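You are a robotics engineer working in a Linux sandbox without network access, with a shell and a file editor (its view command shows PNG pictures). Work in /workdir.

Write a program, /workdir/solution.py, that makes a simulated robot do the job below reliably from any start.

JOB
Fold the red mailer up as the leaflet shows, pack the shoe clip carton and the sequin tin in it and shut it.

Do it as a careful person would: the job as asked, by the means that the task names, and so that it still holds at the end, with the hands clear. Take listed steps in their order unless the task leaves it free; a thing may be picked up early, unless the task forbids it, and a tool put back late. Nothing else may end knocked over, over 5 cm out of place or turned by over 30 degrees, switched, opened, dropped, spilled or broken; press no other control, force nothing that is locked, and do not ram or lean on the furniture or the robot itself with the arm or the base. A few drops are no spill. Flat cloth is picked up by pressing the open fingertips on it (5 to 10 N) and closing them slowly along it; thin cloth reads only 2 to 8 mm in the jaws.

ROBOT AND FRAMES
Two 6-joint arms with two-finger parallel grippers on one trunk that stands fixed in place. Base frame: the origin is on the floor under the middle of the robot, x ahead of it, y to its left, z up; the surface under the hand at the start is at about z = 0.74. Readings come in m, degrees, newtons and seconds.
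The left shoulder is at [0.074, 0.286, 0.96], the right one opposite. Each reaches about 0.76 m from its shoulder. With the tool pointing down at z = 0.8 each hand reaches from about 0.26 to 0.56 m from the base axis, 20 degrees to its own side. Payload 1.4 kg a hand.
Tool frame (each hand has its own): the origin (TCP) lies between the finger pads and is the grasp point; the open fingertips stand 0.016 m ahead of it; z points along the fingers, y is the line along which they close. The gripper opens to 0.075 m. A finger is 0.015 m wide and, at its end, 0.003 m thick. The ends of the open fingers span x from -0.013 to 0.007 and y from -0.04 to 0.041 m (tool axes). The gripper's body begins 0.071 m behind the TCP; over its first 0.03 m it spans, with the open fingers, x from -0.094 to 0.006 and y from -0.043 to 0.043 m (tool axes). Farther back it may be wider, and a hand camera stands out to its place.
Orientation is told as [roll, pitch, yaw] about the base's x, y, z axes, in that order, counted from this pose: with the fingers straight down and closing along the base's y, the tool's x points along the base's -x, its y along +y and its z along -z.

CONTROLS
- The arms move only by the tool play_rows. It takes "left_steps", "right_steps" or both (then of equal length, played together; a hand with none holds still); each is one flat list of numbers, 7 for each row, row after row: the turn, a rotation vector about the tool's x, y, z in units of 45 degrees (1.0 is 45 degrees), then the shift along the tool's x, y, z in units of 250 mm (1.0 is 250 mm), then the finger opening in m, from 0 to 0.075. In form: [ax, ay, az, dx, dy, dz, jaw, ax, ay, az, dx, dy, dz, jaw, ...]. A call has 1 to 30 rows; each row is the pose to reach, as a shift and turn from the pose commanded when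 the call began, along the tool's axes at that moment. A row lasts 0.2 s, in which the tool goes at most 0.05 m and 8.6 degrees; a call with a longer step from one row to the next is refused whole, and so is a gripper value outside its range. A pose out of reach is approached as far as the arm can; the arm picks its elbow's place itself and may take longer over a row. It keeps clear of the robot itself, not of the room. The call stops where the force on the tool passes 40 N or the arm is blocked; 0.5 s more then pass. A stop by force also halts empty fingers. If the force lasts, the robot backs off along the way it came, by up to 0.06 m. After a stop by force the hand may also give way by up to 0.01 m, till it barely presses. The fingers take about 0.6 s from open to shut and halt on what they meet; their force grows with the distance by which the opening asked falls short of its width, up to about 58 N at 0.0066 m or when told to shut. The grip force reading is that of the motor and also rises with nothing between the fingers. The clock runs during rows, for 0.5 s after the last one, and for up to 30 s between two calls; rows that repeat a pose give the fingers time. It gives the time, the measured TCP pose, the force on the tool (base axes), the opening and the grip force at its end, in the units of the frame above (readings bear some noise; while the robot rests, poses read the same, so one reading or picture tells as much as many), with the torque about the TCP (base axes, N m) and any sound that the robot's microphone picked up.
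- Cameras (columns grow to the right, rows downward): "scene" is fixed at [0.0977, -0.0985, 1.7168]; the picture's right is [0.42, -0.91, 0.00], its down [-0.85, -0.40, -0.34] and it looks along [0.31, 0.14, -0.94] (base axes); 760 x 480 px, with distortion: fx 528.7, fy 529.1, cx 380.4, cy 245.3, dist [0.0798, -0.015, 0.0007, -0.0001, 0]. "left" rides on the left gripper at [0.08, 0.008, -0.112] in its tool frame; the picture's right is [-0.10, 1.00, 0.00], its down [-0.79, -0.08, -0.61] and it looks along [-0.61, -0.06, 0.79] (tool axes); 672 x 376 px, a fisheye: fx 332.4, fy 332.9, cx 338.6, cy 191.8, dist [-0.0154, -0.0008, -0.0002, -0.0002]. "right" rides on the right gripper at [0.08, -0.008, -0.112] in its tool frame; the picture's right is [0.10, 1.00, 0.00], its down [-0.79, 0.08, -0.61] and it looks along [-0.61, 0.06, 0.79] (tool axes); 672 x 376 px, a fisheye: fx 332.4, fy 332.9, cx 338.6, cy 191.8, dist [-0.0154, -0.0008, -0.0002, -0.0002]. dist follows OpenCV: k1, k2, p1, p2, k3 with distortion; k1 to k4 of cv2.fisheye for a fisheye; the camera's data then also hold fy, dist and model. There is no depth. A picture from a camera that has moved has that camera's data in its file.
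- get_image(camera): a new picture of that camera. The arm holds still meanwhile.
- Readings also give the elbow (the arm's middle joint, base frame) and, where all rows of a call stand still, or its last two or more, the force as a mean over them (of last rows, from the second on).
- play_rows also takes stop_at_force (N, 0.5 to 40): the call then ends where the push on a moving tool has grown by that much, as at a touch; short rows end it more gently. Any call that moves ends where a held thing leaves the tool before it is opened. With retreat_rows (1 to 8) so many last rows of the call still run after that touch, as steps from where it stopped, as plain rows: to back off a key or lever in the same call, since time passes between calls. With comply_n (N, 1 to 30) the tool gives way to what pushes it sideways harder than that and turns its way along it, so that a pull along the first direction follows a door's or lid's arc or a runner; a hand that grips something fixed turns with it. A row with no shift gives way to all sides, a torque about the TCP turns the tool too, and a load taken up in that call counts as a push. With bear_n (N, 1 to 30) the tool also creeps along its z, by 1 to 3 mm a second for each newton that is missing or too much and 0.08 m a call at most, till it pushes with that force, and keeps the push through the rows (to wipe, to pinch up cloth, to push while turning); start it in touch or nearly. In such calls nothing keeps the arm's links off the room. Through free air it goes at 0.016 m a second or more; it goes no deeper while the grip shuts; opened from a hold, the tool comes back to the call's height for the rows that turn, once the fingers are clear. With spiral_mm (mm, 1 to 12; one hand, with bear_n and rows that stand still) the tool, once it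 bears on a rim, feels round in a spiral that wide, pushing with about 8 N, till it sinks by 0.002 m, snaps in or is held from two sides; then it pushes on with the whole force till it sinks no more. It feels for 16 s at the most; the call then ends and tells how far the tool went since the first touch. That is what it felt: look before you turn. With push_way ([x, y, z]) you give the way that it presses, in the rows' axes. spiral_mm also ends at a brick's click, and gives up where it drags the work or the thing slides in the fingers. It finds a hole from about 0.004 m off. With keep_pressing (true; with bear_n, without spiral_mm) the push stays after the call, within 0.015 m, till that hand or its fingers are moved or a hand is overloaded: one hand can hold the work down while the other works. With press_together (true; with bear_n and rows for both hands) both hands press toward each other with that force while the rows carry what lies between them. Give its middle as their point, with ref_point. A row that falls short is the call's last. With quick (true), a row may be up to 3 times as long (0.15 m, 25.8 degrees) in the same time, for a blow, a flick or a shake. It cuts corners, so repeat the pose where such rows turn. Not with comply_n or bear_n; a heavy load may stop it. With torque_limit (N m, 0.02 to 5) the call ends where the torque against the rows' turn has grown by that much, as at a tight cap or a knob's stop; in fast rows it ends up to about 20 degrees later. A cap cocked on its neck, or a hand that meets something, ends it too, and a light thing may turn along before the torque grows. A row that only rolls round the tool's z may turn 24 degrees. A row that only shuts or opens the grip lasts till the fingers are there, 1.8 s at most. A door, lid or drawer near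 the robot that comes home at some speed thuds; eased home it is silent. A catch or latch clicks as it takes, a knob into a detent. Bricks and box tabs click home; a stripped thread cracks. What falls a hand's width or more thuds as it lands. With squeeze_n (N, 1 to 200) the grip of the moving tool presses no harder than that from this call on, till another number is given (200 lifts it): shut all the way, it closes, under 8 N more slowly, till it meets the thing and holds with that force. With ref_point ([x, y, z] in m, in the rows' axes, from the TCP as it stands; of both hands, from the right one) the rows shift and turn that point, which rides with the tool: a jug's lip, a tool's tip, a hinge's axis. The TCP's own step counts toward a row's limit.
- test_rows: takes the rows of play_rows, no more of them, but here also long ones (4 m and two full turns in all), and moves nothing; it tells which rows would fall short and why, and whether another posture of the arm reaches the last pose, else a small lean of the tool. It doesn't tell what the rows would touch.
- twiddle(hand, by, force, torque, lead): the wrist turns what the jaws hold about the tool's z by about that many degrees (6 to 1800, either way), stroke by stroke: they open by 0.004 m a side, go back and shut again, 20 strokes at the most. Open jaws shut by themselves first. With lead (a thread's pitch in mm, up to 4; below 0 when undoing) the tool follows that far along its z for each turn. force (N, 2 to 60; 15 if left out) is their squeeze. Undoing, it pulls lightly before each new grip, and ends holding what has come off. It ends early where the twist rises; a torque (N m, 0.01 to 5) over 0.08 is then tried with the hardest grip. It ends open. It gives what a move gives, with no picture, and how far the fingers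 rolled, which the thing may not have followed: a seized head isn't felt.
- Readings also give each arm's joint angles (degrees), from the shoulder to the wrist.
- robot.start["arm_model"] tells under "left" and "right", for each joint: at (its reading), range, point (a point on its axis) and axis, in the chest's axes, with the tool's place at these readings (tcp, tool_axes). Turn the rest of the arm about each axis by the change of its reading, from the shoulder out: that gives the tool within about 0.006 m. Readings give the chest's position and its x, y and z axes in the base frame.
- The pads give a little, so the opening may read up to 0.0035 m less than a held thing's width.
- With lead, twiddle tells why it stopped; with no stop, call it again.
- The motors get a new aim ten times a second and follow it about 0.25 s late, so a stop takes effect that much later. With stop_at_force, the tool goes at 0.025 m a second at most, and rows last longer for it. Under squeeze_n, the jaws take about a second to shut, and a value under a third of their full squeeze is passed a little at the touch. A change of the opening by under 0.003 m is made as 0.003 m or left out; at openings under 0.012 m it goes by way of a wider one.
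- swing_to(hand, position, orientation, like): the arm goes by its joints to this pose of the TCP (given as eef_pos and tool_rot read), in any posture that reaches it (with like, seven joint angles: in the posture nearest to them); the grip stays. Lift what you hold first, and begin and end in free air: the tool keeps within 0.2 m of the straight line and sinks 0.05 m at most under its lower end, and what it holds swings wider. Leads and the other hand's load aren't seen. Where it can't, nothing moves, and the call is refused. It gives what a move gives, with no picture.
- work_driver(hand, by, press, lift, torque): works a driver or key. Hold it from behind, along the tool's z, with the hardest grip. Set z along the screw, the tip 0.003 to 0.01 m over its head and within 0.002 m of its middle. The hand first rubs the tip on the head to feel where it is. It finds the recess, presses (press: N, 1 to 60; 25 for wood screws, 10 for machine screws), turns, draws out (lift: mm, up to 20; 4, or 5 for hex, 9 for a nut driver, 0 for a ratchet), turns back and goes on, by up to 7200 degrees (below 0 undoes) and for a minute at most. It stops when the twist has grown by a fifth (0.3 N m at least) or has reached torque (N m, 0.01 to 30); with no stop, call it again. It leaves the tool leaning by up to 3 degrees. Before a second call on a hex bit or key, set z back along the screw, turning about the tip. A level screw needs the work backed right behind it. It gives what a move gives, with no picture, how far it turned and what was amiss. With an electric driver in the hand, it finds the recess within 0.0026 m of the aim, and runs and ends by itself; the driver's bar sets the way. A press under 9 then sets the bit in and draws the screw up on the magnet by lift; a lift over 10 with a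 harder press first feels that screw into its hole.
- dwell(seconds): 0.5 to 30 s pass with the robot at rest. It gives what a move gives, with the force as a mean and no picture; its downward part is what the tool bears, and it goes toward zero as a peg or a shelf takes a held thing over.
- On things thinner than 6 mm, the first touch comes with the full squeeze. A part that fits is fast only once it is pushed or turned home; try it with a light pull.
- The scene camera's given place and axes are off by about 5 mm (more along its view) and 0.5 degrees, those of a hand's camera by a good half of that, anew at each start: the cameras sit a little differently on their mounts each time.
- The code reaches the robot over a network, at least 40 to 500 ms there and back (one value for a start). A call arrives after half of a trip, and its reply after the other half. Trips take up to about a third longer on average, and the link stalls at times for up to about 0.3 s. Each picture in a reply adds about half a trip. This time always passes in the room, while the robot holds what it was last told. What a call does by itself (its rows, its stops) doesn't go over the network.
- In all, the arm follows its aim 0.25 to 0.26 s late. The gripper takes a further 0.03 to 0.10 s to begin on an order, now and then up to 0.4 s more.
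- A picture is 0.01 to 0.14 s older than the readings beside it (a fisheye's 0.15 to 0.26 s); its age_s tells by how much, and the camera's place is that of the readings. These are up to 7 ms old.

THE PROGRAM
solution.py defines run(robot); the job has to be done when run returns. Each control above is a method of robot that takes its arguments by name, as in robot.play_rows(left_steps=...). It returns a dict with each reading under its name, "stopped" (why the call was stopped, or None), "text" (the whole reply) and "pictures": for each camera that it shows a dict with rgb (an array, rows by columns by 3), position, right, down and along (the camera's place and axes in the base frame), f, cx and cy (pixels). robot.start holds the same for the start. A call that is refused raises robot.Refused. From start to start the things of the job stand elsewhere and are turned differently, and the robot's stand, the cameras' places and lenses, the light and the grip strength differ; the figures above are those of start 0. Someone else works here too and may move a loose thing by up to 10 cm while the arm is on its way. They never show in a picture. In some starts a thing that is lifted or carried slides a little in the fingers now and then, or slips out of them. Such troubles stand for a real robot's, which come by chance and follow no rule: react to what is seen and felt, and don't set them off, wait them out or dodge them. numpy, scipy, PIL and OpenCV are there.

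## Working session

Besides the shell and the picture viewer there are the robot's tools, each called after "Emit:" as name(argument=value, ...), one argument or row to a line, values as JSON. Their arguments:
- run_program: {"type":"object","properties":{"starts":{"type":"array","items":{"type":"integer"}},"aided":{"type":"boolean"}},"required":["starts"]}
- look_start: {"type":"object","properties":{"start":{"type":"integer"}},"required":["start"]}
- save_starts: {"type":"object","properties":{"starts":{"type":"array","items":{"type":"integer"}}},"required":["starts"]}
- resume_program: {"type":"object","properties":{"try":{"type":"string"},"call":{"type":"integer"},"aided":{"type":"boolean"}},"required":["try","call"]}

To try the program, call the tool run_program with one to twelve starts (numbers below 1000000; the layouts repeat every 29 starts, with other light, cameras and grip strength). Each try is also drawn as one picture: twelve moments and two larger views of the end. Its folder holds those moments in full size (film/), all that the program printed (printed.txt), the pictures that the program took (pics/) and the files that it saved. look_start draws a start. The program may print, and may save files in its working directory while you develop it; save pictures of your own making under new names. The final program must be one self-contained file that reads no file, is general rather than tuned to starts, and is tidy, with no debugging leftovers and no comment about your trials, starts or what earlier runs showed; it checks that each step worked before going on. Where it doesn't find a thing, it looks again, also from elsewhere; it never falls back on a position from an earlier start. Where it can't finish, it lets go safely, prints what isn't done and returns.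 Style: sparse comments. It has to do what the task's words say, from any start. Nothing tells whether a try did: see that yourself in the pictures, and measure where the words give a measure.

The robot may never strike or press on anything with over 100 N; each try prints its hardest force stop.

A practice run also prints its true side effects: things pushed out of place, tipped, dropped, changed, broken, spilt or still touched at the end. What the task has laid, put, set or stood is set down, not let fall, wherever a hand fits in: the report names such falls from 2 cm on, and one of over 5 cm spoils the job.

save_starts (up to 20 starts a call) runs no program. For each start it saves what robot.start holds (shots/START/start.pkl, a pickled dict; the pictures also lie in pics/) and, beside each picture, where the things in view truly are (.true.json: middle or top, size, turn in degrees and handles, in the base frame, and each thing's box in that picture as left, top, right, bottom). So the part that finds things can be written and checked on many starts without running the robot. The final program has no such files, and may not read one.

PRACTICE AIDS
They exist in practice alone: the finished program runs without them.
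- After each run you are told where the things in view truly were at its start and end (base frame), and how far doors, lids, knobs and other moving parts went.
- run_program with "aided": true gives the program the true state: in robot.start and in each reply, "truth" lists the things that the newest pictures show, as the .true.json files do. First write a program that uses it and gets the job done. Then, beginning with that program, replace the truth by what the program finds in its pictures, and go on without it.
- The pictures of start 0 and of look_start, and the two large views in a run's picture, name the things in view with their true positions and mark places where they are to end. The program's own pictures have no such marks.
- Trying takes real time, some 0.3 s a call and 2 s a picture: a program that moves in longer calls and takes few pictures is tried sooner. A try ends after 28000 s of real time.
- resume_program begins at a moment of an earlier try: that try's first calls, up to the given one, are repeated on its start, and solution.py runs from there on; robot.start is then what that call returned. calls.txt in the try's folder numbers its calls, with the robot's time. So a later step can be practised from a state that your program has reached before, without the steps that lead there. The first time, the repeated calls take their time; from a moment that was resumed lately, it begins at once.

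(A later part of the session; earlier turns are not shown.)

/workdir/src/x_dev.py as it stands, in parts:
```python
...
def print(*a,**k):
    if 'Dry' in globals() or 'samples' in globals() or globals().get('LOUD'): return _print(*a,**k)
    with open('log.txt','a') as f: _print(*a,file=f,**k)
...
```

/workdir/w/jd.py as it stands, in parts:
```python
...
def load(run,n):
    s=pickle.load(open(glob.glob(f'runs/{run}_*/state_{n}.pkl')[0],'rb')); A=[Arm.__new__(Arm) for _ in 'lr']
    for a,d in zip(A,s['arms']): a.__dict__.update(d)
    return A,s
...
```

```bash
cd /workdir && for s in 12 0 3 7 16 19; do echo "--- $s"; sed -n '/folding the side/,$p' runs/078_start$s/log.txt | grep -v "^#[0-9]* prise l" | awk '/pinch_side/{c++} c<2{print}' | head -24| cut -c1-120; done
```

```text
--- 12
== #345 t657 folding the side walls
#348 prise see0.96 t0  off[-4.7  5.5  1. ]  |  
#364 inspect see0.96 t1  off[-4.6  5.4  0.2]  |  
#370 raise_side l[-18 170 66]e[1 -1 1] | lo14 lt6 li25 
#371 raise_side l[-18 142 98]e[1 -2 3] | lo37 lt8 li30 
#372 raise_side l[-18 102 117]e[-2 -1 -1] | lbe74 lo60 
#373 raise_side l[-18 67 119]e[0 0 1] | lfe88 lbe84 lo80 
#374 raise_side l[-18 196 90]e[2 1 -1] | lfe83 lbe71 lo37 lt1 li19 
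#380 inspect see0.90 t1  off[-5.5  5.1  0.2]  |  
#384 wait | rbe90 box[445 -12 1 0] 
#386 steady r[20 85 16]e[8 2 7] w2.8 | ba83 box[444 -9 0 1] 
#387 roll_side l[-14 197 39]e[-1 1 -2] | lo27 
#388 roll_side l[-13 152 68]e[1 -1 3] | lbe81 lo56 
#389 roll_side l[-12 126 76]e[-3 0 -2] | lfe87 lbe85 lo70 lt3 li22 lw59 
#390 roll_side l[-12 96 78]e[2 6 -2] | lfe89 lbe88 lo85 li20 lw100 
#391 roll_side l[-12 78 74]e[3 8 -3] | lbe90 lo90 lt16 li36 lw152 
#392 roll_side l[-13 73 68]e[-2 -2 -1] | lt37 li40 lw121 
#393 roll_side l[-15 69 60]e[-1 0 -6] | lt59 li45 lw80 
#394 roll_side l[-18 72 42]e[-3 -2 -5] | lo89 lt82 li52 
#395 roll_side l[-18 82 25]e[-2 -2 5] | li84 
#396 pinch_side l[-12 80 12]e[5 -1 15] | fr87 lt78 li74 rfe81 rbe85 box[452 -7 -5 0] 
--- 0
== #294 t557 folding the side walls
#297 prise see0.89 t0  off[ 4.2 -0.1 -0.1]  |  
#312 inspect see0.97 t1  off[ 4.1  1.9 -0.5]  |  
#320 raise_side l[-18 172 65]e[2 -1 1] | lo14 lt6 li22 
#321 raise_side l[-18 144 97]e[2 -2 3] | lo36 lt8 li26 
#322 raise_side l[-18 104 118]e[-5 0 -2] | lo59 
#323 raise_side l[-18 68 121]e[-3 0 -2] | lfe87 lbe84 lo79 
#324 raise_side l[-18 197 89]e[2 0 -1] | lfe83 lbe75 lo36 lt1 li17 
#330 inspect see0.96 t1  off[ 4.2  1.8 -0.4]  |  
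#334 wait | rbe90 box[438 -13 2 0] 
#336 steady r[20 85 16]e[9 0 9] w2.6 | fr86 ba82 box[437 -5 1 0] 
#337 roll_side l[-14 198 37]e[0 -1 -1] | lo28 
#338 roll_side l[-13 154 68]e[1 -1 2] | lbe81 lo56 
#339 roll_side l[-12 125 76]e[-2 -2 -1] | lfe87 lbe85 lo72 lt3 li19 
#340 roll_side l[-12 94 78]e[-2 0 -2] | lfe89 lbe89 lo90 
#341 roll_side l[-12 78 74]e[-1 4 -3] | lt17 li35 
#342 roll_side l[-13 73 68]e[-1 2 -3] | lt40 
#343 roll_side l[-15 69 60]e[-1 -1 -2] | lt59 
#344 roll_side l[-18 72 42]e[-2 -2 -4] | lt75 li56 
#345 roll_side l[-18 82 25]e[-5 -1 -4] | lt73 li96 
#346 pinch_side l[-12 80 12]e[-5 -5 1] | lt68 li89 
--- 3
== #337 t607 folding the side walls
#340 prise see0.97 t0  off[ 0.6 -6.1  0.5]  |  
#354 inspect see0.97 t1  off[ 0.5 -6.4 -0.3]  |  
#360 raise_side l[-18 171 65]e[-1 0 0] | lo13 lt6 li24 
#361 raise_side l[-18 144 97]e[-1 -2 2] | lo37 lt8 li28 
#362 raise_side l[-18 104 117]e[-2 -1 -1] | lo60 
#363 raise_side l[-18 68 120]e[0 0 -1] | lbe85 lo81 
#364 raise_side l[-18 197 89]e[1 1 -3] | lbe78 lo37 lt1 li17 
#370 inspect see0.96 t1  off[ 0.6 -6.6 -0.2]  |  
#373 steady r[33 91 30]e[2 -2 2] w2.7 | rbe89 box[443 -2 3 0] 
#375 steady r[20 85 16]e[8 1 10] w2.4 | fr84 ba86 box[443 0 3 1] 
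#376 roll_side l[-14 198 38]e[-2 1 -1] | lo32 
#377 roll_side l[-13 153 68]e[-1 -2 2] | lo56 
#378 roll_side l[-12 127 76]e[-2 -1 -1] | lbe86 lo71 
#379 roll_side l[-12 96 78]e[2 7 -3] | lfe89 lbe89 lo86 li15 lw90 
#380 roll_side l[-12 78 74]e[4 9 -4] | lfe93 lbe94 lo91 lt14 li30 lw154 box[445 -5 2 0] 
#381 roll_side l[-13 73 68]e[-3 -3 -4] | lfe90 lbe90 lt46 li35 lw143 
#382 roll_side l[-15 69 60]e[-3 -1 -3] | lt64 lw82 
#383 roll_side l[-18 72 42]e[-5 -3 -4] | lo88 lt93 li42 
#384 roll_side l[-18 82 25]e[-4 -6 7] | li70 
#385 pinch_side l[-12 80 12]e[2 -4 17] | lo90 lt90 li59 rfe82 rbe86 box[452 0 -3 0] 
--- 7
== #306 t616 folding the side walls
#309 prise see0.96 t0  off[ 3.9 -4.  -0. ]  |  
#318 wait | fr82 li37 
#324 inspect see0.97 t1  off[ 3.1 -3.4 -0.4]  |  
#330 raise_side l[-18 171 66]e[0 -1 2] | lo15 lt6 li25 
#331 raise_side l[-18 143 98]e[0 -1 2] | lo36 lt8 li29 
#332 raise_side l[-18 103 117]e[-3 0 -3] | lbe74 lo60 
#333 raise_side l[-18 67 120]e[0 0 0] | fr80 lfe87 lbe85 lo80 
#334 raise_side l[-18 196 90]e[1 1 1] | lfe82 lo37 lt1 li18 
#336 park l[-30 271 135]e[0 0 2] w13.9 | lbe62 
#340 inspect see0.96 t1  off[ 3.  -3.7 -0.3]  |  
#344 wait | rbe89 box[436 -5 3 0] 
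#346 steady r[20 85 16]e[8 1 8] w2.5 | fr82 ba83 box[435 -1 3 0] 
#347 roll_side l[-14 198 39]e[-2 -1 -1] | lo20 
#348 roll_side l[-13 152 68]e[-1 1 0] | lt7 li27 
#349 roll_side l[-12 127 75]e[-2 5 -3] | lt22 li48 
#350 roll_side l[-12 98 77]e[-1 4 -4] | lo22 lt64 li54 
#351 roll_side l[-12 78 74]e[0 -3 3] | lbe82 lo41 lt71 li49 
#352 roll_side l[-13 73 68]e[3 -1 4] | lbe80 
#354 roll_side l[-18 72 42]e[10 3 19] | lbe82 
#355 roll_side l[-18 82 25]e[11 3 34] w20.5 | lo38 lt80 li40 
#356 pinch_side l[-12 80 12]e[4 19 15] | lfe80 lbe78 lo0 lt100 li50 lw53 rfe83 box[438 0 1 0] 
--- 16
== #323 t608 folding the side walls
#326 prise see0.97 t0  off[ 1.9 -6.7 -0.1]  |  
#340 inspect see0.94 t1  off[ 1.9 -4.9 -0.8]  |  
#349 raise_side l[-18 172 65]e[3 -1 0] | lo13 lt6 li23 
#350 raise_side l[-18 144 97]e[1 -2 4] | lo37 li26 
#351 raise_side l[-18 104 118]e[-5 -2 -1] | lo61 
#352 raise_side l[-18 68 121]e[-5 -1 -2] | lbe84 lo81 
#353 raise_side l[-18 197 89]e[-2 0 -2] | lbe77 lo37 lt1 li17 
#359 inspect see0.94 t1  off[ 1.8 -4.3 -0.7]  |  
#363 wait | ba63 rbe89 box[433 0 4 0] 
#365 steady r[20 85 16]e[3 -2 2] w2.4 | ba93 lbe87 box[434 1 2 0] 
#366 roll_side l[-14 198 38]e[-2 -1 0] | lo30 
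#367 roll_side l[-13 153 68]e[1 0 1] | lo56 
#368 roll_side l[-12 127 76]e[-1 10 -4] | lo60 box[436 -6 2 0] 
#369 roll_side l[-12 96 78]e[6 18 -5] | rfe91 rbe91 box[442 -28 1 0] 
#370 roll_side l[-12 78 74]e[8 24 -8] | lo68 lt-2 li4 rfe100 rbe96 box[443 -39 2 0] 
#371 roll_side l[-13 73 68]e[7 35 -9] | lo54 lt9 li24 
#372 roll_side l[-15 69 60]e[-4 45 -12] | lo49 lt12 li31 rfe105 rbe98 box[440 -43 4 0] 
#373 roll_side l[-18 72 42]e[-11 47 -9] | lo30 lt18 li66 rfe107 box[438 -44 5 0] 
#374 roll_side l[-18 82 25]e[-12 34 -8] | lo18 lt16 li80 rbe99 
#375 pinch_side l[-12 80 12]e[-17 46 -8] | lo5 lt17 li94 
--- 19
== #353 t644 folding the side walls
#356 prise see0.96 t0  off[-6.4  1.   1.1]  |  
#372 inspect see0.96 t1  off[-6.7  1.9  0.7]  |  
#378 raise_side l[-18 171 65]e[1 0 1] | lo14 lt6 li24 
#379 raise_side l[-18 143 98]e[1 -1 2] | lo36 lt9 li29 
#380 raise_side l[-18 103 117]e[-1 0 -2] | lo60 
#381 raise_side l[-18 67 120]e[-2 1 -2] | lfe87 lbe84 lo80 li27 
#382 raise_side l[-18 197 90]e[2 1 0] | lfe84 lbe77 lo37 lt1 li17 
#388 inspect see0.95 t1  off[-6.7  1.6  0.7]  |  
#392 wait | rbe88 box[442 -9 3 0] 
#394 steady r[20 85 16]e[7 -2 7] w2.5 | fr82 ba85 box[441 -7 3 0] 
#395 roll_side l[-14 198 38]e[-2 -1 -2] | lo32 
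#396 roll_side l[-13 153 68]e[0 -2 1] | lbe83 lo57 
#397 roll_side l[-12 125 76]e[-2 -2 0] | lfe86 lbe86 lo73 lt3 li20 
#398 roll_side l[-12 94 78]e[-2 1 -2] | lfe89 lbe89 lo90 
#399 roll_side l[-12 78 74]e[0 2 -1] | lt16 li37 
#400 roll_side l[-13 73 68]e[1 0 -1] | lt37 li41 
#401 roll_side l[-15 69 60]e[0 -1 -1] | lt54 
#402 roll_side l[-18 72 42]e[-2 -1 -4] | lt87 li45 
#403 roll_side l[-18 82 25]e[-2 -2 0] | lfe92 lt82 li84 
#404 pinch_side l[-12 80 12]e[-5 -5 0] | lfe89 li76 
```

```bash
cd /workdir && for s in 0 19; do echo "--- $s"; sed -n '/folding the side/,$p' runs/078_start$s/log.txt | awk '/pinch_side/{c++} c>=1{print}' | head -22| cut -c1-130; done; sed -n '/raising the front/,$p' runs/078_start26/log.txt | cut -c1-150 | head -40; grep -n "ear l" runs/078_start7/log.txt | head -8
```

```text
--- 0
#346 pinch_side l[-12 80 12]e[-5 -5 1] | lt68 li89 
#347 pinch_side l[-12 80 12]e[-3 4 0] w8.6 | li112 
#349 pinch_side l[-37 80 69]e[3 1 0] | lfe86 lbe83 lo64 lt43 li65 
#350 click_side l[-5 82 82]e[-2 0 -2] | lfe83 lbe76 lo43 lt40 li60 rfe80 rbe86 box[443 -2 -3 0] 
#356 click_side l[-4 82 62]e[-6 3 -13] | lfe79 lo37 
#357 click_side l[-4 82 62]e[-7 2 -17] |  
#358 click_side l[-4 82 62]e[-10 1 -24] | lfe77 lo33 
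#359 click_side l[-4 82 62]e[-15 -2 -33] |  
#360 click_side l[-4 82 62]e[-20 -3 -40] |  box[442 0 -2 0] 
#363 release r[-14 85 46]e[2 -3 1] | ba79 rfe76 rbe78 
#365 park r[-61 258 135]e[-1 1 -2] | lo40 
#368 inspect see0.93 t2  off[ 4.5  1.8 -0.6] lfe+11 lbe+14 lt-39 li+39 rfe+6 rbe+9 WRONG |  
#371 steady r[26 86 25]e[-1 1 -1] w12.0 | rbe81 
#372 wait | rbe89 box[444 -1 -4 0] 
#374 steady r[20 85 16]e[7 4 7] w2.6 | fr88 ba81 lfe82 rfe73 rbe87 box[447 -2 -5 0] 
#376 roll_side l[-13 113 58]e[-1 -2 0] | lfe85 lbe80 lo53 lt43 li65 
#377 roll_side l[-17 83 58]e[2 8 3] w20.6 | lfe88 lbe113 lo74 lt16 li98 
#378 roll_side l[-18 72 42]e[4 4 16] | lbe123 lo84 lt39 li72 
#379 roll_side l[-18 82 25]e[5 -10 31] w27.6 | lfe90 lo90 lt-2 li113 
#380 pinch_side l[-12 80 12]e[2 -11 38] w34.1 | lfe98 lbe117 lt1 
#381 pinch_side l[-12 80 12]e[2 -10 38] w31.9 | lfe101 lbe113 lt-1 li117 
#382 wait | lbe111 
--- 19
#404 pinch_side l[-12 80 12]e[-5 -5 0] | lfe89 li76 
#405 pinch_side l[-12 80 12]e[-4 4 -1] w8.7 | lt69 li111 
#407 pinch_side l[-37 80 69]e[3 1 1] | lfe85 lbe84 lo63 lt48 li62 
#408 click_side l[-5 82 82]e[-2 -1 -2] | lbe82 lo50 lt47 
#411 click_side l[-4 82 62]e[1 0 1] | lt51 li67 
#413 click_side l[-4 82 62]e[1 -2 2] | lfe88 
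#414 click_side l[-4 82 62]e[1 -3 3] | lbe84 
#415 click_side l[-4 82 62]e[1 -3 3] | lfe91 lo52 
#416 click_side l[-4 82 62]e[-1 -2 0] | lfe93 lbe87 
#417 click_side l[-4 82 92]e[0 -1 1] | lfe84 lbe82 lt47 li60 
#419 release r[-14 85 46]e[4 -3 2] | ba78 lbe77 rfe74 rbe81 
#424 inspect see0.87 t2  off[-5.2  1.5  0.2] lfe+6 lbe+12 lt+34 li+39 rfe+7 rbe+6 WRONG |  
#428 wait | rbe89 box[443 -8 3 0] 
#430 steady r[20 85 16]e[7 0 6] w2.5 | fr85 ba85 lbe81 rfe73 box[445 -9 1 0] 
#431 roll_side l[-13 122 79]e[-1 0 0] | lo48 
#432 roll_side l[-17 82 60]e[3 6 1] w33.6 | lfe87 lbe111 lo72 lt35 li81 
#433 roll_side l[-18 73 42]e[5 2 16] | lfe89 lbe118 lo84 lt33 li83 rbe87 
#434 roll_side l[-18 82 25]e[6 -9 31] w28.8 | lbe121 lo90 lt-2 li117 
#435 pinch_side l[-12 80 12]e[-4 -5 0] | lbe89 lo88 lt52 li106 
#436 pinch_side l[-12 80 12]e[-3 3 -1] w8.7 | lo90 lt60 li120 
#438 pinch_side l[-37 80 69]e[4 1 2] | lfe86 lbe86 lo70 lt31 li74 
#439 click_side l[-5 82 82]e[-4 1 -3] | ba86 lfe84 lbe82 lo44 lt26 li68 rfe68 rbe82 box[454 -3 -5 0] 
== #88 t157 raising the front and back walls
#91 prise see0.88 t0  off[-1.8  2.   0.2]  |  
#96 prise l[-78 40 7]e[-5 1 -1] w54.4 | fr10 
#97 prise l[-80 40 10]e[-2 1 0] w54.4 | fr17 
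#98 prise l[-75 40 19]e[-1 2 0] w54.4 | fr38 
#100 prise l[-67 40 52]e[0 0 -4] | fr17 
#105 inspect see0.97 t1  off[-0.3  1.6  0. ]  |  
#110 front_wall see0.80 t0  off[-1.   2.7 -0.2]  |  
#114 front_wall r[-79 45 27]e[-1 1 -1] | fr22 
#115 front_wall r[-72 45 38]e[6 1 3] | fr45 
#116 front_wall r[-60 45 51]e[10 0 3] | fr63 
#117 front_wall r[-44 47 57]e[-1 0 -2] | fr69 
#118 front_wall r[-30 54 56]e[6 -2 6] | fr99 
#119 front_wall r[-16 54 54]e[6 -2 4] | fr116 
#120 front_wall r[-5 54 49]e[30 9 14] | fr64 
#121 front_wall r[3 54 42]e[25 13 7] |  
#122 front_wall r[7 54 37]e[18 17 -6] |  
#130 inspect see0.97 t2  off[-0.9  1.9  0.2]  |  
#134 front_wall see0.96 t0  off[-0.7  1.8 -0. ]  |  
#136 front_wall r[-44 47 57]e[6 -1 3] | fr81 
#137 front_wall r[-30 54 56]e[19 3 11] | fr113 
#138 front_wall r[-16 54 54]e[31 7 19] | fr64 
#139 front_wall r[-5 54 49]e[35 9 18] |  
#140 front_wall r[3 54 42]e[24 12 5] |  
#141 front_wall r[7 54 37]e[17 16 -6] |  
#149 inspect see0.97 t2  off[0.3 2.1 0.2]  |  
#153 front_wall see0.93 t0  off[-0.5  2.2  0.1]  |  
#157 front_wall r[-44 47 57]e[5 0 3] | fr80 
#158 front_wall r[-30 54 56]e[20 3 13] | fr114 
#159 front_wall r[-16 54 54]e[21 4 13] | fr127 
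#160 front_wall r[-5 54 49]e[17 4 11] | fr136 lfe-2 rfe-2 
#161 front_wall r[3 54 42]e[11 10 -1] | fr72 
#162 front_wall r[7 54 37]e[10 13 -6] |  
#164 front_wall r[-42 48 58]e[1 1 -1] | fr64 
#170 inspect see0.97 t2  off[-0.5  2.  -0.7]  |  
#170 DEMAND repeat: it did not work in 3 tries 
FAILED it did not work in 3 tries
== #170 t334 end [397 -6 20] [64 0 0 0 -1 0 0 0 0 0 -1 0 0 0 0 0]
77:#246 ear l[48 116 30]e[-5 -3 3] | ba96 lbe23 
78:#247 ear l[30 111 28]e[10 7 6] | ba98 lid3 lw38 
79:#248 ear l[21 90 29]e[23 19 8] | lbe30 lo-2 lw51 box[433 0 -2 0] 
80:#249 ear l[26 72 31]e[27 28 7] | ba95 lid5 lbe35 lw61 box[437 -5 -5 0] 
81:#250 ear l[36 60 29]e[13 8 3] | ba92 lbe110 lo0 lw99 box[440 -8 -7 0] 
83:#252 ear l[12 135 39]e[3 0 2] | ba78 lbe62 lw55 box[439 -4 -3 0] 
86:#257 ear l[-44 116 30]e[1 -4 2] | lfe34 
87:#258 ear l[-28 107 28]e[7 -1 3] | lfe66 
```

```bash
cd /workdir && sed -n 1,75p src/b_vis.py
```

```text
CARD = 2.7
STEPS = np.array([(1, 0, 0), (0, 1, 0), (0, 0, 0.5), (0.7, 0.7, 0), (0.7, -0.7, 0)])


class Panel:
    """One flat part of the blank: u runs toward the lid, v to the left."""

    def __init__(self, name, parent, pivot, outward, outline, cuts):
        self.name, self.parent = name, parent
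        self.pivot = np.array([*pivot, 0.0])
        self.axis = np.cross([*outward, 0.0], Z)
        self.outline = np.array([[*p, 0.0] for p in outline])
        ends = np.roll(self.outline, -1, 0)
        along = ends - self.outline
        self.normals = np.cross(along, Z) / np.linalg.norm(along, axis=1)[:, None]
        self.normals *= np.sign(((self.outline - self.outline.mean(0)) * self.normals).sum(1))[:, None]
        points, normals, cut = [], [], []
        for a, d, n, kind in zip(self.outline, along, self.normals, cuts):
            count = int(np.linalg.norm(d) / 4) if kind != '-' else 0
            points += [a + d * (i + 0.5) / count for i in range(count)]
            normals += [n] * count
            cut += [kind == 'c'] * count
        self.rim, self.rim_normals = np.reshape(points, (-1, 3)), np.reshape(normals, (-1, 3))
        self.cut = np.array(cut, bool)
        self.contour = np.concatenate([np.linspace(a, b, int(np.linalg.norm(b - a) / 40) + 1, endpoint=False)
                                       for a, b in zip(self.outline, ends)])


def make_panels():
    def both(half):
        return half + [(u, -v) for u, v in half[::-1]]

    panels = [
        Panel('base', None, (0, 0), (1, 0), both([(-51.5, 88.2), (51.5, 88.2)]), 'ffff'),
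        Panel('front', 'base', (-51.5, 0), (-1, 0), both([(-110, 11), (-110, 85), (-51.5, 85)]), 'cfffc-'),
        Panel('back', 'base', (51.5, 0), (1, 0), both([(51.5, 85), (110.2, 85)]), 'ffff'),
        Panel('lid', 'back', (110.2, 0), (1, 0), both([(110.2, 77.2), (210, 77.2)]), 'fff-'),
        Panel('tuck', 'lid', (210, 0), (1, 0), both([(210, 72.4), (245, 72.1), (257, 65.3), (263, 52)]), 'ccccccc-')]
    for s, side in (1, 'left '), (-1, 'right '):
        def add(name, parent, v, outline, cuts):
            parent = parent if parent in ('base', 'front', 'back', 'lid') else side + parent
            panels.append(Panel(side + name, parent, (0, s * v), (0, s), [(u, s * w) for u, w in outline], cuts))

        ear = [(54.5, 85), (55.8, 132.2), (92, 132.2), (106.7, 108), (108.2, 85)]
        add('front ear', 'front', 85, [(-u, v) for u, v in ear], 'cccc-')
        add('back ear', 'back', 85, ear, 'cccc-')
        add('outer', 'base', 88.2, [(-52.4, 88.2), (-52.4, 147.3), (52.4, 147.3), (52.4, 88.2)], 'cfc-')
        add('top', 'outer', 147.3, [(-48, 147.3), (-48, 154.1), (48, 154.1), (48, 147.3)], 'cfc-')
        add('inner', 'top', 154.1, [(-47.8, 154.1), (-45.8, 211.4), (-11, 211.4), (11, 211.4), (45.8, 211.4),
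                                    (47.8, 154.1)], 'cc-cc-')
        add('wing', 'lid', 77.2, [(113, 77.2), (114, 82), (124, 101), (138, 116.8), (160, 126.5), (186, 126.5),
                                  (203, 77.2)], '-ccccc-')
    return {panel.name: panel for panel in panels}


PANELS = make_panels()
CREASES = list(PANELS)[1:]


def unfold(place, angles):
    """The pose (R, t) of every panel, for the base's place (x, y, yaw) and the creases' angles."""
    poses = {'base': (rot(Z, place[2]), np.array([place[0], place[1], TABLE + CARD / 2]))}
    for name, angle in zip(CREASES, angles):
        panel = PANELS[name]
        R, t = poses[panel.parent]
        turned = R @ rot(panel.axis, angle)
        poses[name] = turned, t + (R - turned) @ panel.pivot
    return poses


def hand_hulls(p, R, jaw, side):
    """Convex parts of a hand, as corner points."""
    def block(xs, ys, zs):
```

```bash
cd /workdir && for s in 12 0 3 7 16 19; do echo "--- $s"; grep "lift_back.*ba[34]\|bend_back\|release l" runs/078_start$s/log.txt | cut -c1-110 | head -12; done; sed -n 75,100p src/b_vis.py
```

```text
--- 12
#180 lift_back l[119 46 88]e[9 6 -2] | ba30 
#185 lift_back l[99 144 121]e[3 1 2] | ba39 
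#202 lift_back l[99 144 121]e[3 0 3] | ba39 lid1 
#234 lift_back l[99 144 121]e[3 0 2] | ba40 lid1 
#257 bend_back l[90 152 51]e[-2 1 -2] | tu-1 
#259 bend_back l[74 111 18]e[-5 -4 7] | lbe21 box[430 -10 10 1] 
#261 bend_back l[68 109 27]e[1 -2 0] | lbe23 box[428 -8 9 0] 
#262 bend_back l[48 111 29]e[-1 -1 1] | ba100 lid-1 lbe-3 lw2 
#263 bend_back l[34 110 25]e[-3 -1 0] w2.2 | ba140 lbe-16 lw-8 
#265 bend_back l[54 111 29]e[0 -1 1] | ba83 lbe4 lw1 
#266 release l[56 147 56]e[3 1 2] | ba78 lbe-1 
--- 0
#161 lift_back l[119 46 88]e[8 4 -1] | ba32 lid7 
#166 lift_back l[99 144 121]e[3 -1 2] | ba39 the right forearm leant on something, up to 4 N
#184 lift_back l[99 144 121]e[2 -1 1] | ba40 lid1 
#205 bend_back l[89 152 51]e[0 2 -2] | tu-1 
#207 bend_back l[74 111 18]e[1 -4 7] | lbe22 lw18 box[424 -4 9 0] 
#210 bend_back l[48 111 29]e[0 2 -2] | ba101 lid-2 lbe-2 lw3 box[418 -2 9 0] 
#211 bend_back l[34 110 25]e[-2 2 -2] w2.2 | ba140 lbe-16 lw-8 
#213 bend_back l[54 111 29]e[-1 2 -1] | ba83 lbe3 lw1 
#214 release l[56 147 56]e[2 0 0] | ba78 lbe-1 
--- 3
#173 lift_back l[119 46 88]e[7 4 -1] | ba32 lid7 
#178 lift_back l[99 144 121]e[3 -1 2] | ba38 
#198 lift_back l[99 144 121]e[2 -1 1] | ba40 lid1 
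#221 bend_back l[89 152 51]e[-1 1 -3] | tu-1 
#223 bend_back l[74 111 18]e[-4 -5 8] w2.1 | ba37 lbe23 box[424 3 10 3] 
#225 bend_back l[67 109 27]e[2 -3 1] w2.1 |  box[421 5 8 0] 
#226 bend_back l[48 111 29]e[-3 0 0] w2.1 | ba99 lid-1 lbe0 lw5 box[416 6 7 0] 
#227 bend_back l[34 110 25]e[-6 0 -1] w2.1 | ba140 lbe-15 lw-8 
#229 bend_back l[54 111 29]e[-4 0 0] w2.1 | ba80 lbe4 lw2 box[416 4 9 1] 
#230 release l[56 147 56]e[2 2 -2] | ba75 lbe-1 box[418 3 10 0] 
--- 7
#174 lift_back l[119 46 88]e[9 6 -1] | ba32 
#179 lift_back l[99 144 121]e[0 -1 0] | ba39 
#198 lift_back l[99 144 121]e[3 0 1] | ba40 lid1 
#219 bend_back l[89 152 51]e[0 2 -2] | tu-1 
#221 bend_back l[74 111 18]e[-4 -5 6] w2.2 | ba37 lbe23 box[420 2 10 2] 
#223 bend_back l[67 109 27]e[2 -2 -2] w2.2 |  box[419 2 9 0] 
#224 bend_back l[48 111 29]e[-2 0 -2] w2.2 | ba100 lid-2 lbe-0 lw4 box[414 4 8 0] 
#225 bend_back l[34 110 25]e[-4 1 -2] w2.2 | ba140 lbe-16 lw-8 
#227 bend_back l[54 111 29]e[-3 1 -1] w2.2 | ba82 lbe4 lw1 
#228 release l[56 147 56]e[2 1 0] | ba78 lbe-0 box[415 3 10 0] 
--- 16
#173 lift_back l[119 46 88]e[9 4 1] | ba32 lid7 box[391 8 18 0] 
#178 lift_back l[99 144 121]e[2 -1 2] | ba39 
#213 lift_back l[99 144 121]e[1 -1 -1] | ba40 lid1 
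#234 bend_back l[89 152 51]e[0 2 -1] | tu-1 
#236 bend_back l[74 111 18]e[-3 -6 7] | ba36 lbe22 box[422 1 10 1] 
#238 bend_back l[67 109 27]e[3 -3 -1] | lbe24 
#239 bend_back l[48 111 29]e[-4 2 -4] | ba100 lid-2 lbe-2 lw3 box[415 5 10 0] 
#240 bend_back l[34 110 25]e[-7 2 -4] | ba140 lbe-17 lw-9 box[412 6 10 0] 
#242 bend_back l[54 111 29]e[-6 3 -3] | ba81 lbe3 lw1 
#243 release l[56 147 56]e[5 -1 -1] | ba78 lbe-1 box[414 5 11 0] 
--- 19
#217 lift_back l[119 46 88]e[7 4 -1] | ba33 
#222 lift_back l[99 144 121]e[2 -1 0] | ba38 
#239 lift_back l[99 144 121]e[3 0 0] | ba40 
#262 bend_back l[90 152 51]e[6 1 3] | tu-1 
#265 bend_back l[74 111 18]e[-2 -4 5] w2.2 | ba36 lid-0 lbe22 box[431 -6 10 2] 
#268 bend_back l[48 111 29]e[2 -1 -2] w2.2 | ba101 lbe-0 lw4 box[428 -4 8 0] 
#269 bend_back l[34 110 25]e[0 1 -1] w2.2 | ba139 lbe-15 lw-6 
#271 bend_back l[54 111 29]e[0 1 0] | ba82 lbe4 lw2 
#272 release l[56 147 56]e[0 1 -3] | ba78 lbe-0 
    def block(xs, ys, zs):
        return [(x, y, z) for x in xs for y in ys for z in zs]

    parts = [block((-94, 6), (-43, 43), (-75, -96)), block((-73, -15), (-29, 29), (-96, -200)),
             block((64, 98), (8 * side - 16, 8 * side + 16), (-122, -156)) + block((0,), (-10, 10), (-125, -145))]
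    for s in (-1, 1):
        y = s * jaw / 2
        parts.append(block((-5, 6), (y, y + 3 * s), (0,)) + block((-50, 6), (y, y + 11 * s), (-40,))
                     + block((-80, 6), (y, y + 22 * s), (-65, -75)))
    return [p + np.array(part) @ R.T for part in parts]


class View:
    APEX = np.array([[6.0, -39.6, -0.2], [6.0, 39.6, -0.2]])

    def __init__(self, picture, arm=None):
        self.data, self.arm, self.rgb = picture, arm, picture['rgb']
        if arm:
            self.q, self.width = arm.q - PLAY * arm.lead, arm.width
        self.given = np.array(picture['position']) * 1e3, Rotation.from_matrix(
            np.array([picture['right'], picture['down'], picture['along']]).T).as_matrix()
        image = self.rgb.astype(np.float32) + 6
        self.redness = np.clip(3 * (0.72 - image[..., 1] / image[..., 0]), 0, 1)
        self.colour = np.log(image)
        self.light = self.colour[..., 0].copy()
        wooden = (image[..., 0] > 1.25 * image[..., 2]) & (image[..., 0] > 70)
```

```bash
cd /workdir && for s in 12 0 3 16 19; do echo "--- $s"; sed -n '/turning the ears/,/folding the side/p' runs/078_start$s/log.txt | grep "ear [lr]\[\|lw" | grep -v "fe[0-9]* *$"| cut -c1-110 | head -14; done
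```

```text
--- 12
#285 ear l[48 116 30]e[-5 -2 3] | ba97 lbe22 
#286 ear l[30 111 28]e[10 7 6] | lid4 lbe20 lw40 
#287 ear l[21 90 29]e[25 19 9] | lbe24 lw61 box[442 -8 -3 0] 
#288 ear l[27 72 31]e[27 26 9] | ba95 lbe33 lw71 box[446 -13 -6 0] 
#289 ear l[36 60 29]e[10 5 3] | ba91 lbe126 lw104 
#291 ear l[12 135 39]e[4 1 1] | ba79 lbe71 lw58 box[445 -12 -4 0] 
#293 ears see0.81 t0  off[-4.5  4.8  0.9] lbe+8 lw-55 WRONG |  
#302 ear l[-20 133 41]e[2 2 2] | lfe83 box[445 -10 -3 0] 
#321 ear r[47 116 30]e[-6 -3 1] | ba93 rbe28 
#322 ear r[30 111 28]e[5 -3 6] | rbe44 
#323 ear r[21 90 29]e[-4 -3 -3] | ba82 rbe94 
#324 ear r[26 72 30]e[-1 -7 4] | ba70 rbe122 
#325 ear r[35 60 28]e[6 -3 7] | ba63 rbe141 
#327 ear r[12 135 39]e[2 -1 0] | rbe79 
--- 0
#232 ear l[48 116 30]e[-6 -4 2] | fr89 ba92 lbe26 box[429 -3 0 3] 
#233 ear l[30 111 28]e[4 4 2] | ba94 lbe36 box[429 -3 -1 1] 
#234 ear l[21 90 29]e[4 0 1] | fr86 ba83 lbe87 
#235 ear l[27 72 31]e[-2 -2 1] | ba71 lid1 lbe115 
#236 ear l[36 60 29]e[6 3 3] | ba64 lbe134 
#238 ear l[12 135 39]e[3 -1 2] | lbe75 
#243 ear l[-43 115 30]e[5 -4 5] | lfe35 box[432 -5 -2 0] 
#270 ear r[51 116 31]e[-7 -3 1] | ba91 rbe26 
#271 ear r[31 111 29]e[1 -2 2] | ba93 rbe48 
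#272 ear r[24 90 31]e[1 0 0] | ba79 rbe90 
#273 ear r[33 72 35]e[-1 -4 3] | ba68 rbe122 
#274 ear r[41 59 31]e[2 2 0] | ba63 rbe140 
#276 ear r[13 135 40]e[2 1 0] | rbe78 
--- 3
#245 ears see0.91 t1  off[-0.6 -6.1 -0.1] lw+5 |  
#248 ear l[49 116 30]e[-5 -4 2] | ba93 lbe24 
#249 ear l[31 111 28]e[4 3 4] | ba102 lid7 lo-4 lt3 lw43 
#250 ear l[22 90 30]e[21 13 8] | fr85 ba104 lid5 lw63 box[433 3 -1 1] 
#251 ear l[28 72 32]e[23 22 7] | lid4 lw74 box[436 -2 -3 1] 
#252 ear l[37 59 30]e[24 13 14] | ba99 lid2 lbe19 lo-0 lw101 
#254 ear l[12 135 39]e[2 0 1] | ba81 lbe10 lo-2 lw56 box[425 7 0 1] 
#256 ears see0.73 t1  off[ 0.4 -6.2  0.4] lbe+70 lw-47 WRONG |  
#259 ear l[-43 115 30]e[4 -3 4] | ba76 lfe24 lo0 box[432 5 -1 0] 
#263 ear l[-30 61 26]e[-3 1 -1] | lfe154 lt1 
#286 ear l[48 116 30]e[-5 -2 0] | ba81 lbe32 box[434 6 0 2] 
#287 ear l[30 111 28]e[2 -1 2] | fr87 ba94 lbe47 
#288 ear l[21 90 29]e[4 1 1] | fr84 lbe89 lw80 box[434 6 0 0] 
#289 ear l[27 72 31]e[-3 -4 2] | ba71 lbe121 lw57 
--- 16
#258 ear l[79 144 44]e[0 2 -2] |  box[428 3 0 0] 
#260 ear l[48 116 30]e[-9 -4 1] | fr82 ba89 lbe33 box[428 4 1 3] 
#261 ear l[30 111 28]e[5 1 4] | ba94 lbe35 
#262 ear l[22 90 29]e[9 6 2] | fr79 ba93 lbe70 box[428 3 0 0] 
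#263 ear l[27 72 31]e[1 -2 3] | ba70 lbe116 
#264 ear l[36 60 29]e[1 -4 4] | ba65 lbe137 
#266 ear l[12 135 39]e[1 1 0] | lbe77 
#271 ear l[-46 116 30]e[4 -6 4] | lfe26 box[435 -1 -2 0] 
#299 ear r[51 116 31]e[-6 -3 2] | fr81 ba89 rbe25 box[429 6 1 3] 
#300 ear r[31 111 29]e[6 -3 5] | ba93 rbe43 
#301 ear r[24 90 31]e[-3 -2 -2] | fr78 ba79 rbe94 box[429 6 1 0] 
#302 ear r[32 72 35]e[2 -8 8] | ba66 rbe126 
#303 ear r[41 59 31]e[3 -2 6] | ba61 rbe142 
#305 ear r[13 135 40]e[1 -1 0] | rbe80 
--- 19
#291 ear l[48 116 30]e[-6 -3 1] | fr83 ba93 lbe26 
#292 ear l[30 111 28]e[8 0 6] | ba95 lbe33 
#293 ear l[22 90 29]e[19 19 5] | lbe36 
#294 ear l[27 72 31]e[-2 -6 0] | ba71 lbe119 
#295 ear l[36 60 29]e[2 -6 6] | ba65 lbe138 
#297 ear l[12 135 39]e[1 -1 0] | lbe77 
#302 ear l[-44 116 30]e[3 -4 4] | lfe32 box[443 -4 -2 0] 
#329 ear r[51 116 31]e[-6 -4 2] | ba90 rbe25 
#330 ear r[31 111 29]e[7 -2 7] | fr83 ba93 rbe40 box[437 0 -1 1] 
#331 ear r[24 90 31]e[-6 -2 -3] | ba78 rbe96 
#332 ear r[32 72 35]e[-1 -4 2] | ba67 rbe125 
#333 ear r[41 59 31]e[1 0 1] | ba62 rbe143 
#335 ear r[13 135 40]e[2 1 0] | rbe81 
#340 ear r[-44 116 30]e[3 -3 2] | rfe33 box[440 1 1 0] 
```

View /workdir/runs/078_start3/film.png

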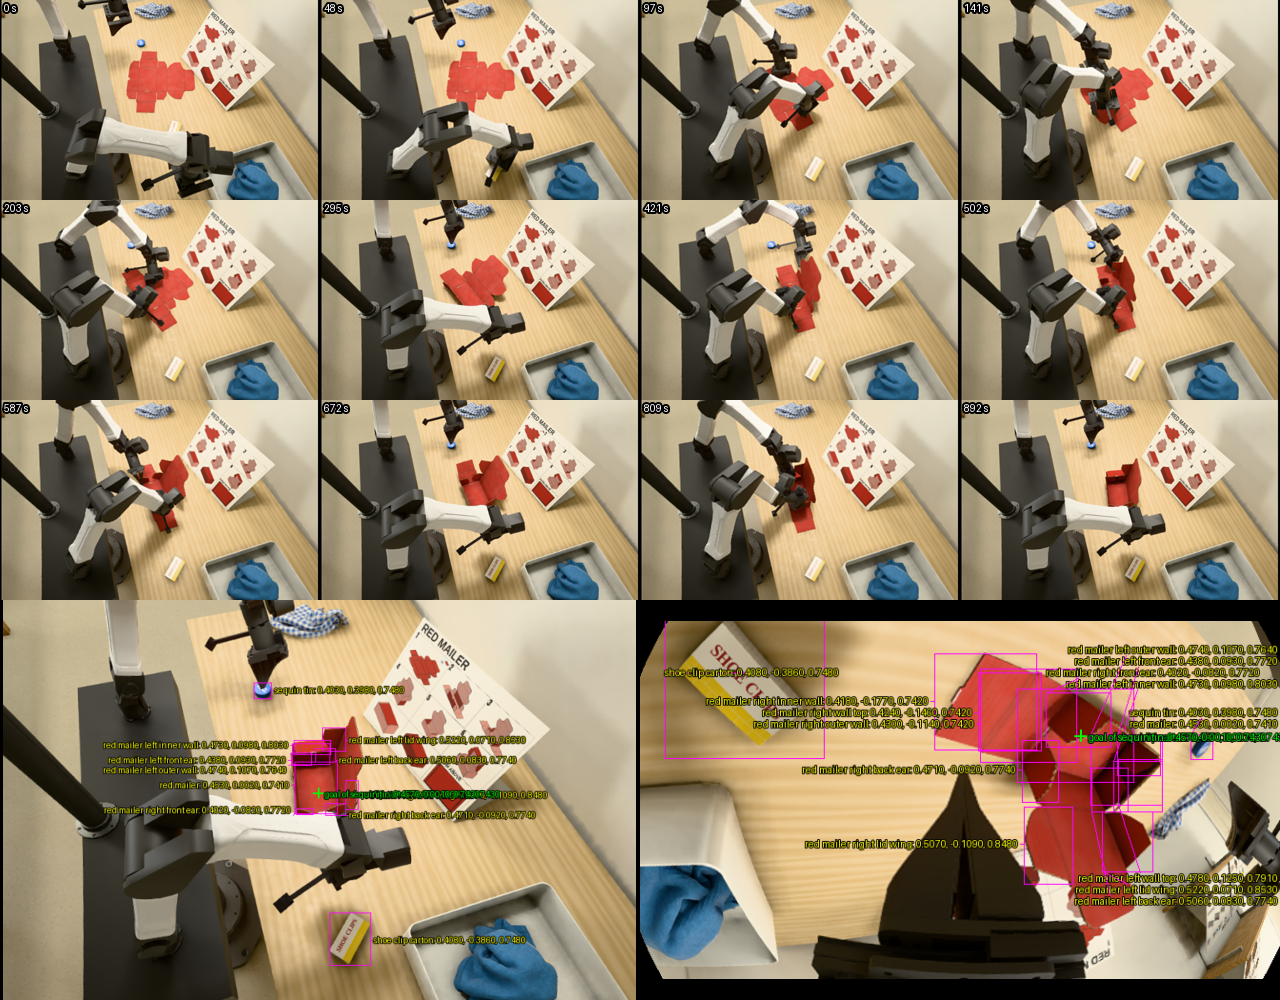

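```bash
cd /workdir && grep -l "click" runs/*/printed.txt | tr '\n' ' '; for r in $(grep -l "click_side\|pinch_side" runs/0[0-7]*/printed.txt | tail -4); do echo "--- $r"; grep "steady\|pinch_side\|click_side\|roll_side.*\[-1[58] " $r | cut -c1-150 | head -30; done
```

```text
runs/064_start9/printed.txt runs/065_start9/printed.txt --- runs/065_start9/printed.txt
#342 pinch_side r[-12 80 12]e[-5 -6 2] | rt98 ri59 
#345 pinch_side r[-37 80 69]e[3 -1 1] | rt78 ri102 
#351 click_side r[-4 82 62]e[-1 -2 0] |  heard: click
```

```bash
cd /workdir && for r in runs/06[0-5]*/printed.txt; do echo "--- $r $(wc -l <$r)"; done; cut -c1-140 runs/064_start9/printed.txt | head -60; echo; cut -c1-140 runs/065_start9/printed.txt | head -50
```

```text
--- runs/060_start9/printed.txt 48
--- runs/061_start9/printed.txt 100
--- runs/062_start9/printed.txt 90
--- runs/063_start9/printed.txt 17
--- runs/064_start9/printed.txt 51
--- runs/065_start9/printed.txt 33
#287 travel l[-6 85 85]e[-2 -1 0] | fr86 ba83 lfe89 lbe89 lo90 lt75 li104 rfe73 rbe78 box[427 11 -1 0] 
#288 run l[-5 85 70]e[-1 -1 -1] |  
#289 settle l[-5 85 70]e[0 0 0] |  
#290 run l[-5 85 62]e[-2 0 0] |  
#291 run l[-5 85 62]e[-2 1 -2] | lt78 li102 
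#292 run l[-5 85 62]e[-4 2 -4] | lt80 li99 
#293 run l[-5 85 62]e[-6 3 -6] | fr88 ba88 box[427 12 -1 3] heard: click
clock: 672.0
left_eef_pos: [0.4088, 0.0931, 0.8203]
left_tool_rot: [17.7, -16.3, -94.2]
left_ft_force: [-1.9, 0.4, 15.6]
left_mean force: [-1.87, 0.38, 15.4]
left_ft_torque: [-0.1, 0.02, 0.03]
left_width: 0.0
left_grasp_force: 34.8
left_joint angles: [33.9, 23.9, 0.0, 116.0, 16.7, 85.3, -56.7]
left_elbow: [0.165, 0.229, 1.2012]
right_eef_pos: [0.3868, -0.2659, 0.8752]
right_tool_rot: [31.4, 2.2, 10.5]
right_ft_force: [-1.4, -0.1, 1.3]
right_mean force: [-0.55, -0.36, 1.75]
right_ft_torque: [-0.02, 0.06, 0.06]
right_width: 0.0744
right_grasp_force: 0.1
right_joint angles: [-6.2, 35.3, 0.0, 88.9, 67.8, 60.6, -19.2]
right_elbow: [0.2311, -0.3179, 1.176]
left joints allow a turn about the tool's z of: [60.0, -180.0]
chest position: [-0.0001, -0.0001, 0.9601]
chest axes: [[1.0, 0.0, 0.0002], [0.0, 1.0, 0.0001], [-0.0002, -0.0001, 1.0]]
heard: click
#294 run l[-96 145 0]e[0 1 -1] | lt95 li85 box[481 6 57 42] stopped in row 5 (left hand): the force on the tool passed its limit at 40 N (th
DEMAND a move was cut short 
chest position: [0.0001, -0.0, 0.9601]
chest axes: [[1.0, 0.0, 0.0], [0.0, 1.0, 0.0], [0.0, 0.0, 1.0]]
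stops so far: 1, the hardest at 40 N
stopped in row 5 (left hand): the force on the tool passed its limit at 40 N (the readings are from after the stop); the commanded pose is n
Traceback (most recent call last):
  File "solution.py", line 1177, in run
    g.go({L:[To(load=-f*Z)]},hold=3)
    ~~~~^^^^^^^^^^^^^^^^^^^^^^^^^^^^
  File "solution.py", line 751, in go
    self.demand(self.move(paths, step, hold, **options), 'a move was cut short')
    ~~~~~~~~~~~^^^^^^^^^^^^^^^^^^^^^^^^^^^^^^^^^^^^^^^^^^^^^^^^^^^^^^^^^^^^^^^^^
  File "solution.py", line 1170, in demand
    if 'short' in t or getattr(g,'strict',False): raise Failed(t)
                                                  ^^^^^^^^^^^^^^^
<run_path>.Failed: a move was cut short

#294 run l[-5 85 92]e[6 0 4] | fr88 ba88 lfe89 lbe89 lo90 lt80 li99 rfe73 rbe78 box[427 12 -1 0] 
#296 look [176 186] off[ 0.5 -5.4 -0.1] |  
#299 look [184 189] off[ 2.7 -8.2 -0.5] |  
#305 prise r[-28 173 3]e[-1 4 0] w70.7 |  box[427 10 -1 0] 
#306 prise r[-28 173 9]e[0 4 0] w70.4 | rt5 ri6 
#307 prise r[-28 172 13]e[-1 5 1] w64.5 | rt9 ri11 
#308 prise r[-28 171 16]e[-1 6 0] w58.6 | rt6 ri20 
#309 prise r[-28 170 18]e[-2 5 1] w58.3 | ri28 
#310 prise r[-28 168 21]e[-2 4 0] w57.7 | rfe103 ri36 
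#311 wait | rfe94 rt0 ri40 
#312 let_go r[-36 154 51]e[2 -1 1] | rfe78 ri17 box[425 19 -3 0] 
#314 look [194 204] off[ 2.4 -8.5 -0.3] |  
#321 sweep r[-18 171 66]e[2 0 1] | ro13 rt6 ri26 
#322 sweep r[-18 143 98]e[1 -1 1] | ro32 rt11 ri34 
#323 sweep r[-18 103 118]e[-4 -2 0] | rfe86 rbe85 ro59 ri33 
#324 sweep r[-18 67 121]e[-1 0 2] | rfe88 rbe88 ro79 rt8 ri30 
#325 raise_side r[-18 197 90]e[2 1 -1] | rfe82 rbe82 ro36 rt1 ri19 
#327 look [123 134] off[ 2.9 -7.8 -0.2] |  
#334 sweep r[-13 153 68]e[0 -1 2] | rfe86 rbe85 ro57 
#335 sweep r[-12 124 77]e[-4 -1 -1] | rfe88 rbe88 ro73 rt3 ri22 
#336 sweep r[-12 93 78]e[2 2 -1] | rfe89 rbe89 ro89 
#337 sweep r[-12 78 74]e[1 3 -3] | rt16 ri40 
#338 sweep r[-13 73 68]e[-1 -1 -2] | rt35 ri44 
#339 sweep r[-15 69 60]e[0 0 -1] | rt49 ri48 
#340 sweep r[-18 72 42]e[-2 1 -5] | ro87 rt87 ri50 
#341 sweep r[-18 82 25]e[-4 -4 -1] w22.0 | ro89 rt96 ri65 
#342 pinch_side r[-12 80 12]e[-5 -6 2] | rt98 ri59 
#343 shut r[-12 80 12]e[-3 2 1] w9.0 | rt73 ri107 box[428 20 -3 0] 
#345 pinch_side r[-37 80 69]e[3 -1 1] | rt78 ri102 
#349 settle r[-4 82 70]e[-1 0 0] | rt79 ri100 
#351 click_side r[-4 82 62]e[-1 -2 0] |  heard: click
#356 look [151 165] off[ 3.  -9.8  0. ] |  
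#357 look [206 224] off[ 1.4 -7.2  0.2] |  
```

```bash
cd /workdir && cut -c1-140 runs/063_start9/printed.txt | head -20; echo; tail -45 runs/062_start9/printed.txt | cut -c1-120 | grep "^#" | tail -32; python - <<'E'
import pickle,glob
f=sorted(glob.glob('runs/065_start9/state_*.pkl'))
print(len(f))
s=pickle.load(open('runs/065_start9/state_343.pkl','rb'))
print({k[11:]:v.get('now') for k,v in s['truth'].items() if 'now' in v})
E
```

```text
#272 run l[-12 80 12]e[-3 -5 1] | fr87 ba84 lfe89 lbe89 lo89 lt93 li65 rfe74 rbe87 box[429 10 -1 3] 
#273 shut l[-12 80 12]e[-1 4 1] w9.6 | lt72 li108 
#274 wait |  
9.299999999999999
#275 shut l[-12 80 12]e[-1 3 1] w9.3 |  
#276 wait |  
9.299999999999999
#277 shut l[-12 80 12]e[-2 4 0] w9.0 |  
#278 wait |  
9.0
#279 run l[-12 80 12]e[0 -2 -1] | li106 
#280 wait | lt74 
#281 run l[-36 80 67]e[1 -1 0] |  
#282 travel l[-19 266 120]e[-1 0 -2] | li104 
#283 release r[-12 85 48]e[3 -2 1] | rbe78 box[427 11 -1 0] 
#284 travel r[-47 274 120]e[-3 -1 0] |  
#286 look [175 188][309 326] off[ 1.5 -6.4 -0.3] |  

#304 sweep r[-18 103 117]e[-3 -1 -2] | fr82 ba77 rfe83 ro60 
#305 sweep r[-18 67 120]e[0 -3 3] | rfe87 ro80 
#306 raise_side r[-18 197 90]e[1 1 0] | rfe78 ro38 rt1 ri20 
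#307 let_up l[-10 32 33]e[7 -2 5] | lt49 li46 
#309 look [188 205] off[ 2.7 -7.7  0.5] |  
#311 steady l[28 93 26]e[-2 1 0] | lbe73 lo13 ro36 box[434 -20 -7 0] 
#312 shut l[28 93 26]e[-1 -2 -1] w3.7 | lo21 li24 box[439 -37 -4 0] 
#313 wait | lt61 li8 ro39 
#315 steady l[20 85 17]e[-1 4 -3] w2.8 | lo0 lt81 box[437 -41 -3 11] 
#317 sweep r[-13 150 69]e[0 0 1] | lo6 ro50 
#318 sweep r[-12 124 77]e[2 9 -7] | fr79 lo8 rfe81 ro60 rt-3 ri13 box[437 -35 -3 12] 
#319 sweep r[-12 94 78]e[3 16 -12] | lt86 rfe88 rbe88 ro86 rt-10 ri-16 box[437 -23 -2 9] 
#320 sweep r[-12 78 74]e[0 20 -16] | ba74 lo6 lt88 rfe90 rbe90 ro90 rt-4 ri-8 box[432 -16 -2 6] 
#321 sweep r[-13 73 68]e[-9 21 -18] | rt4 ri6 box[425 -15 -4 5] 
#322 sweep r[-15 69 60]e[-10 26 -15] | lo4 rfe102 rbe98 ro92 rt7 ri13 box[422 -16 -5 4] 
#323 sweep r[-29 102 29]e[-1 0 -1] | lo0 rfe110 rbe103 rt15 ri24 box[419 -16 -6 1] stopped in row 5 (right hand): the he
63
{'right front ear': 89.5, 'right outer wall': 89.9, 'right wall top': 73.1, 'front wall': 88.4, 'right inner wall': 107.2, 'right back ear': 89.5, 'left front ear': 89.4, 'left outer wall': 90.0, 'left wall top': 80.9, 'left inner wall': 99.5, 'back wall': 88.2, 'left back ear': 89.6, 'right lid wing': 0.8, 'left lid wing': 0.9, 'lid': -0.5, 'tuck flap': -1.1}
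```

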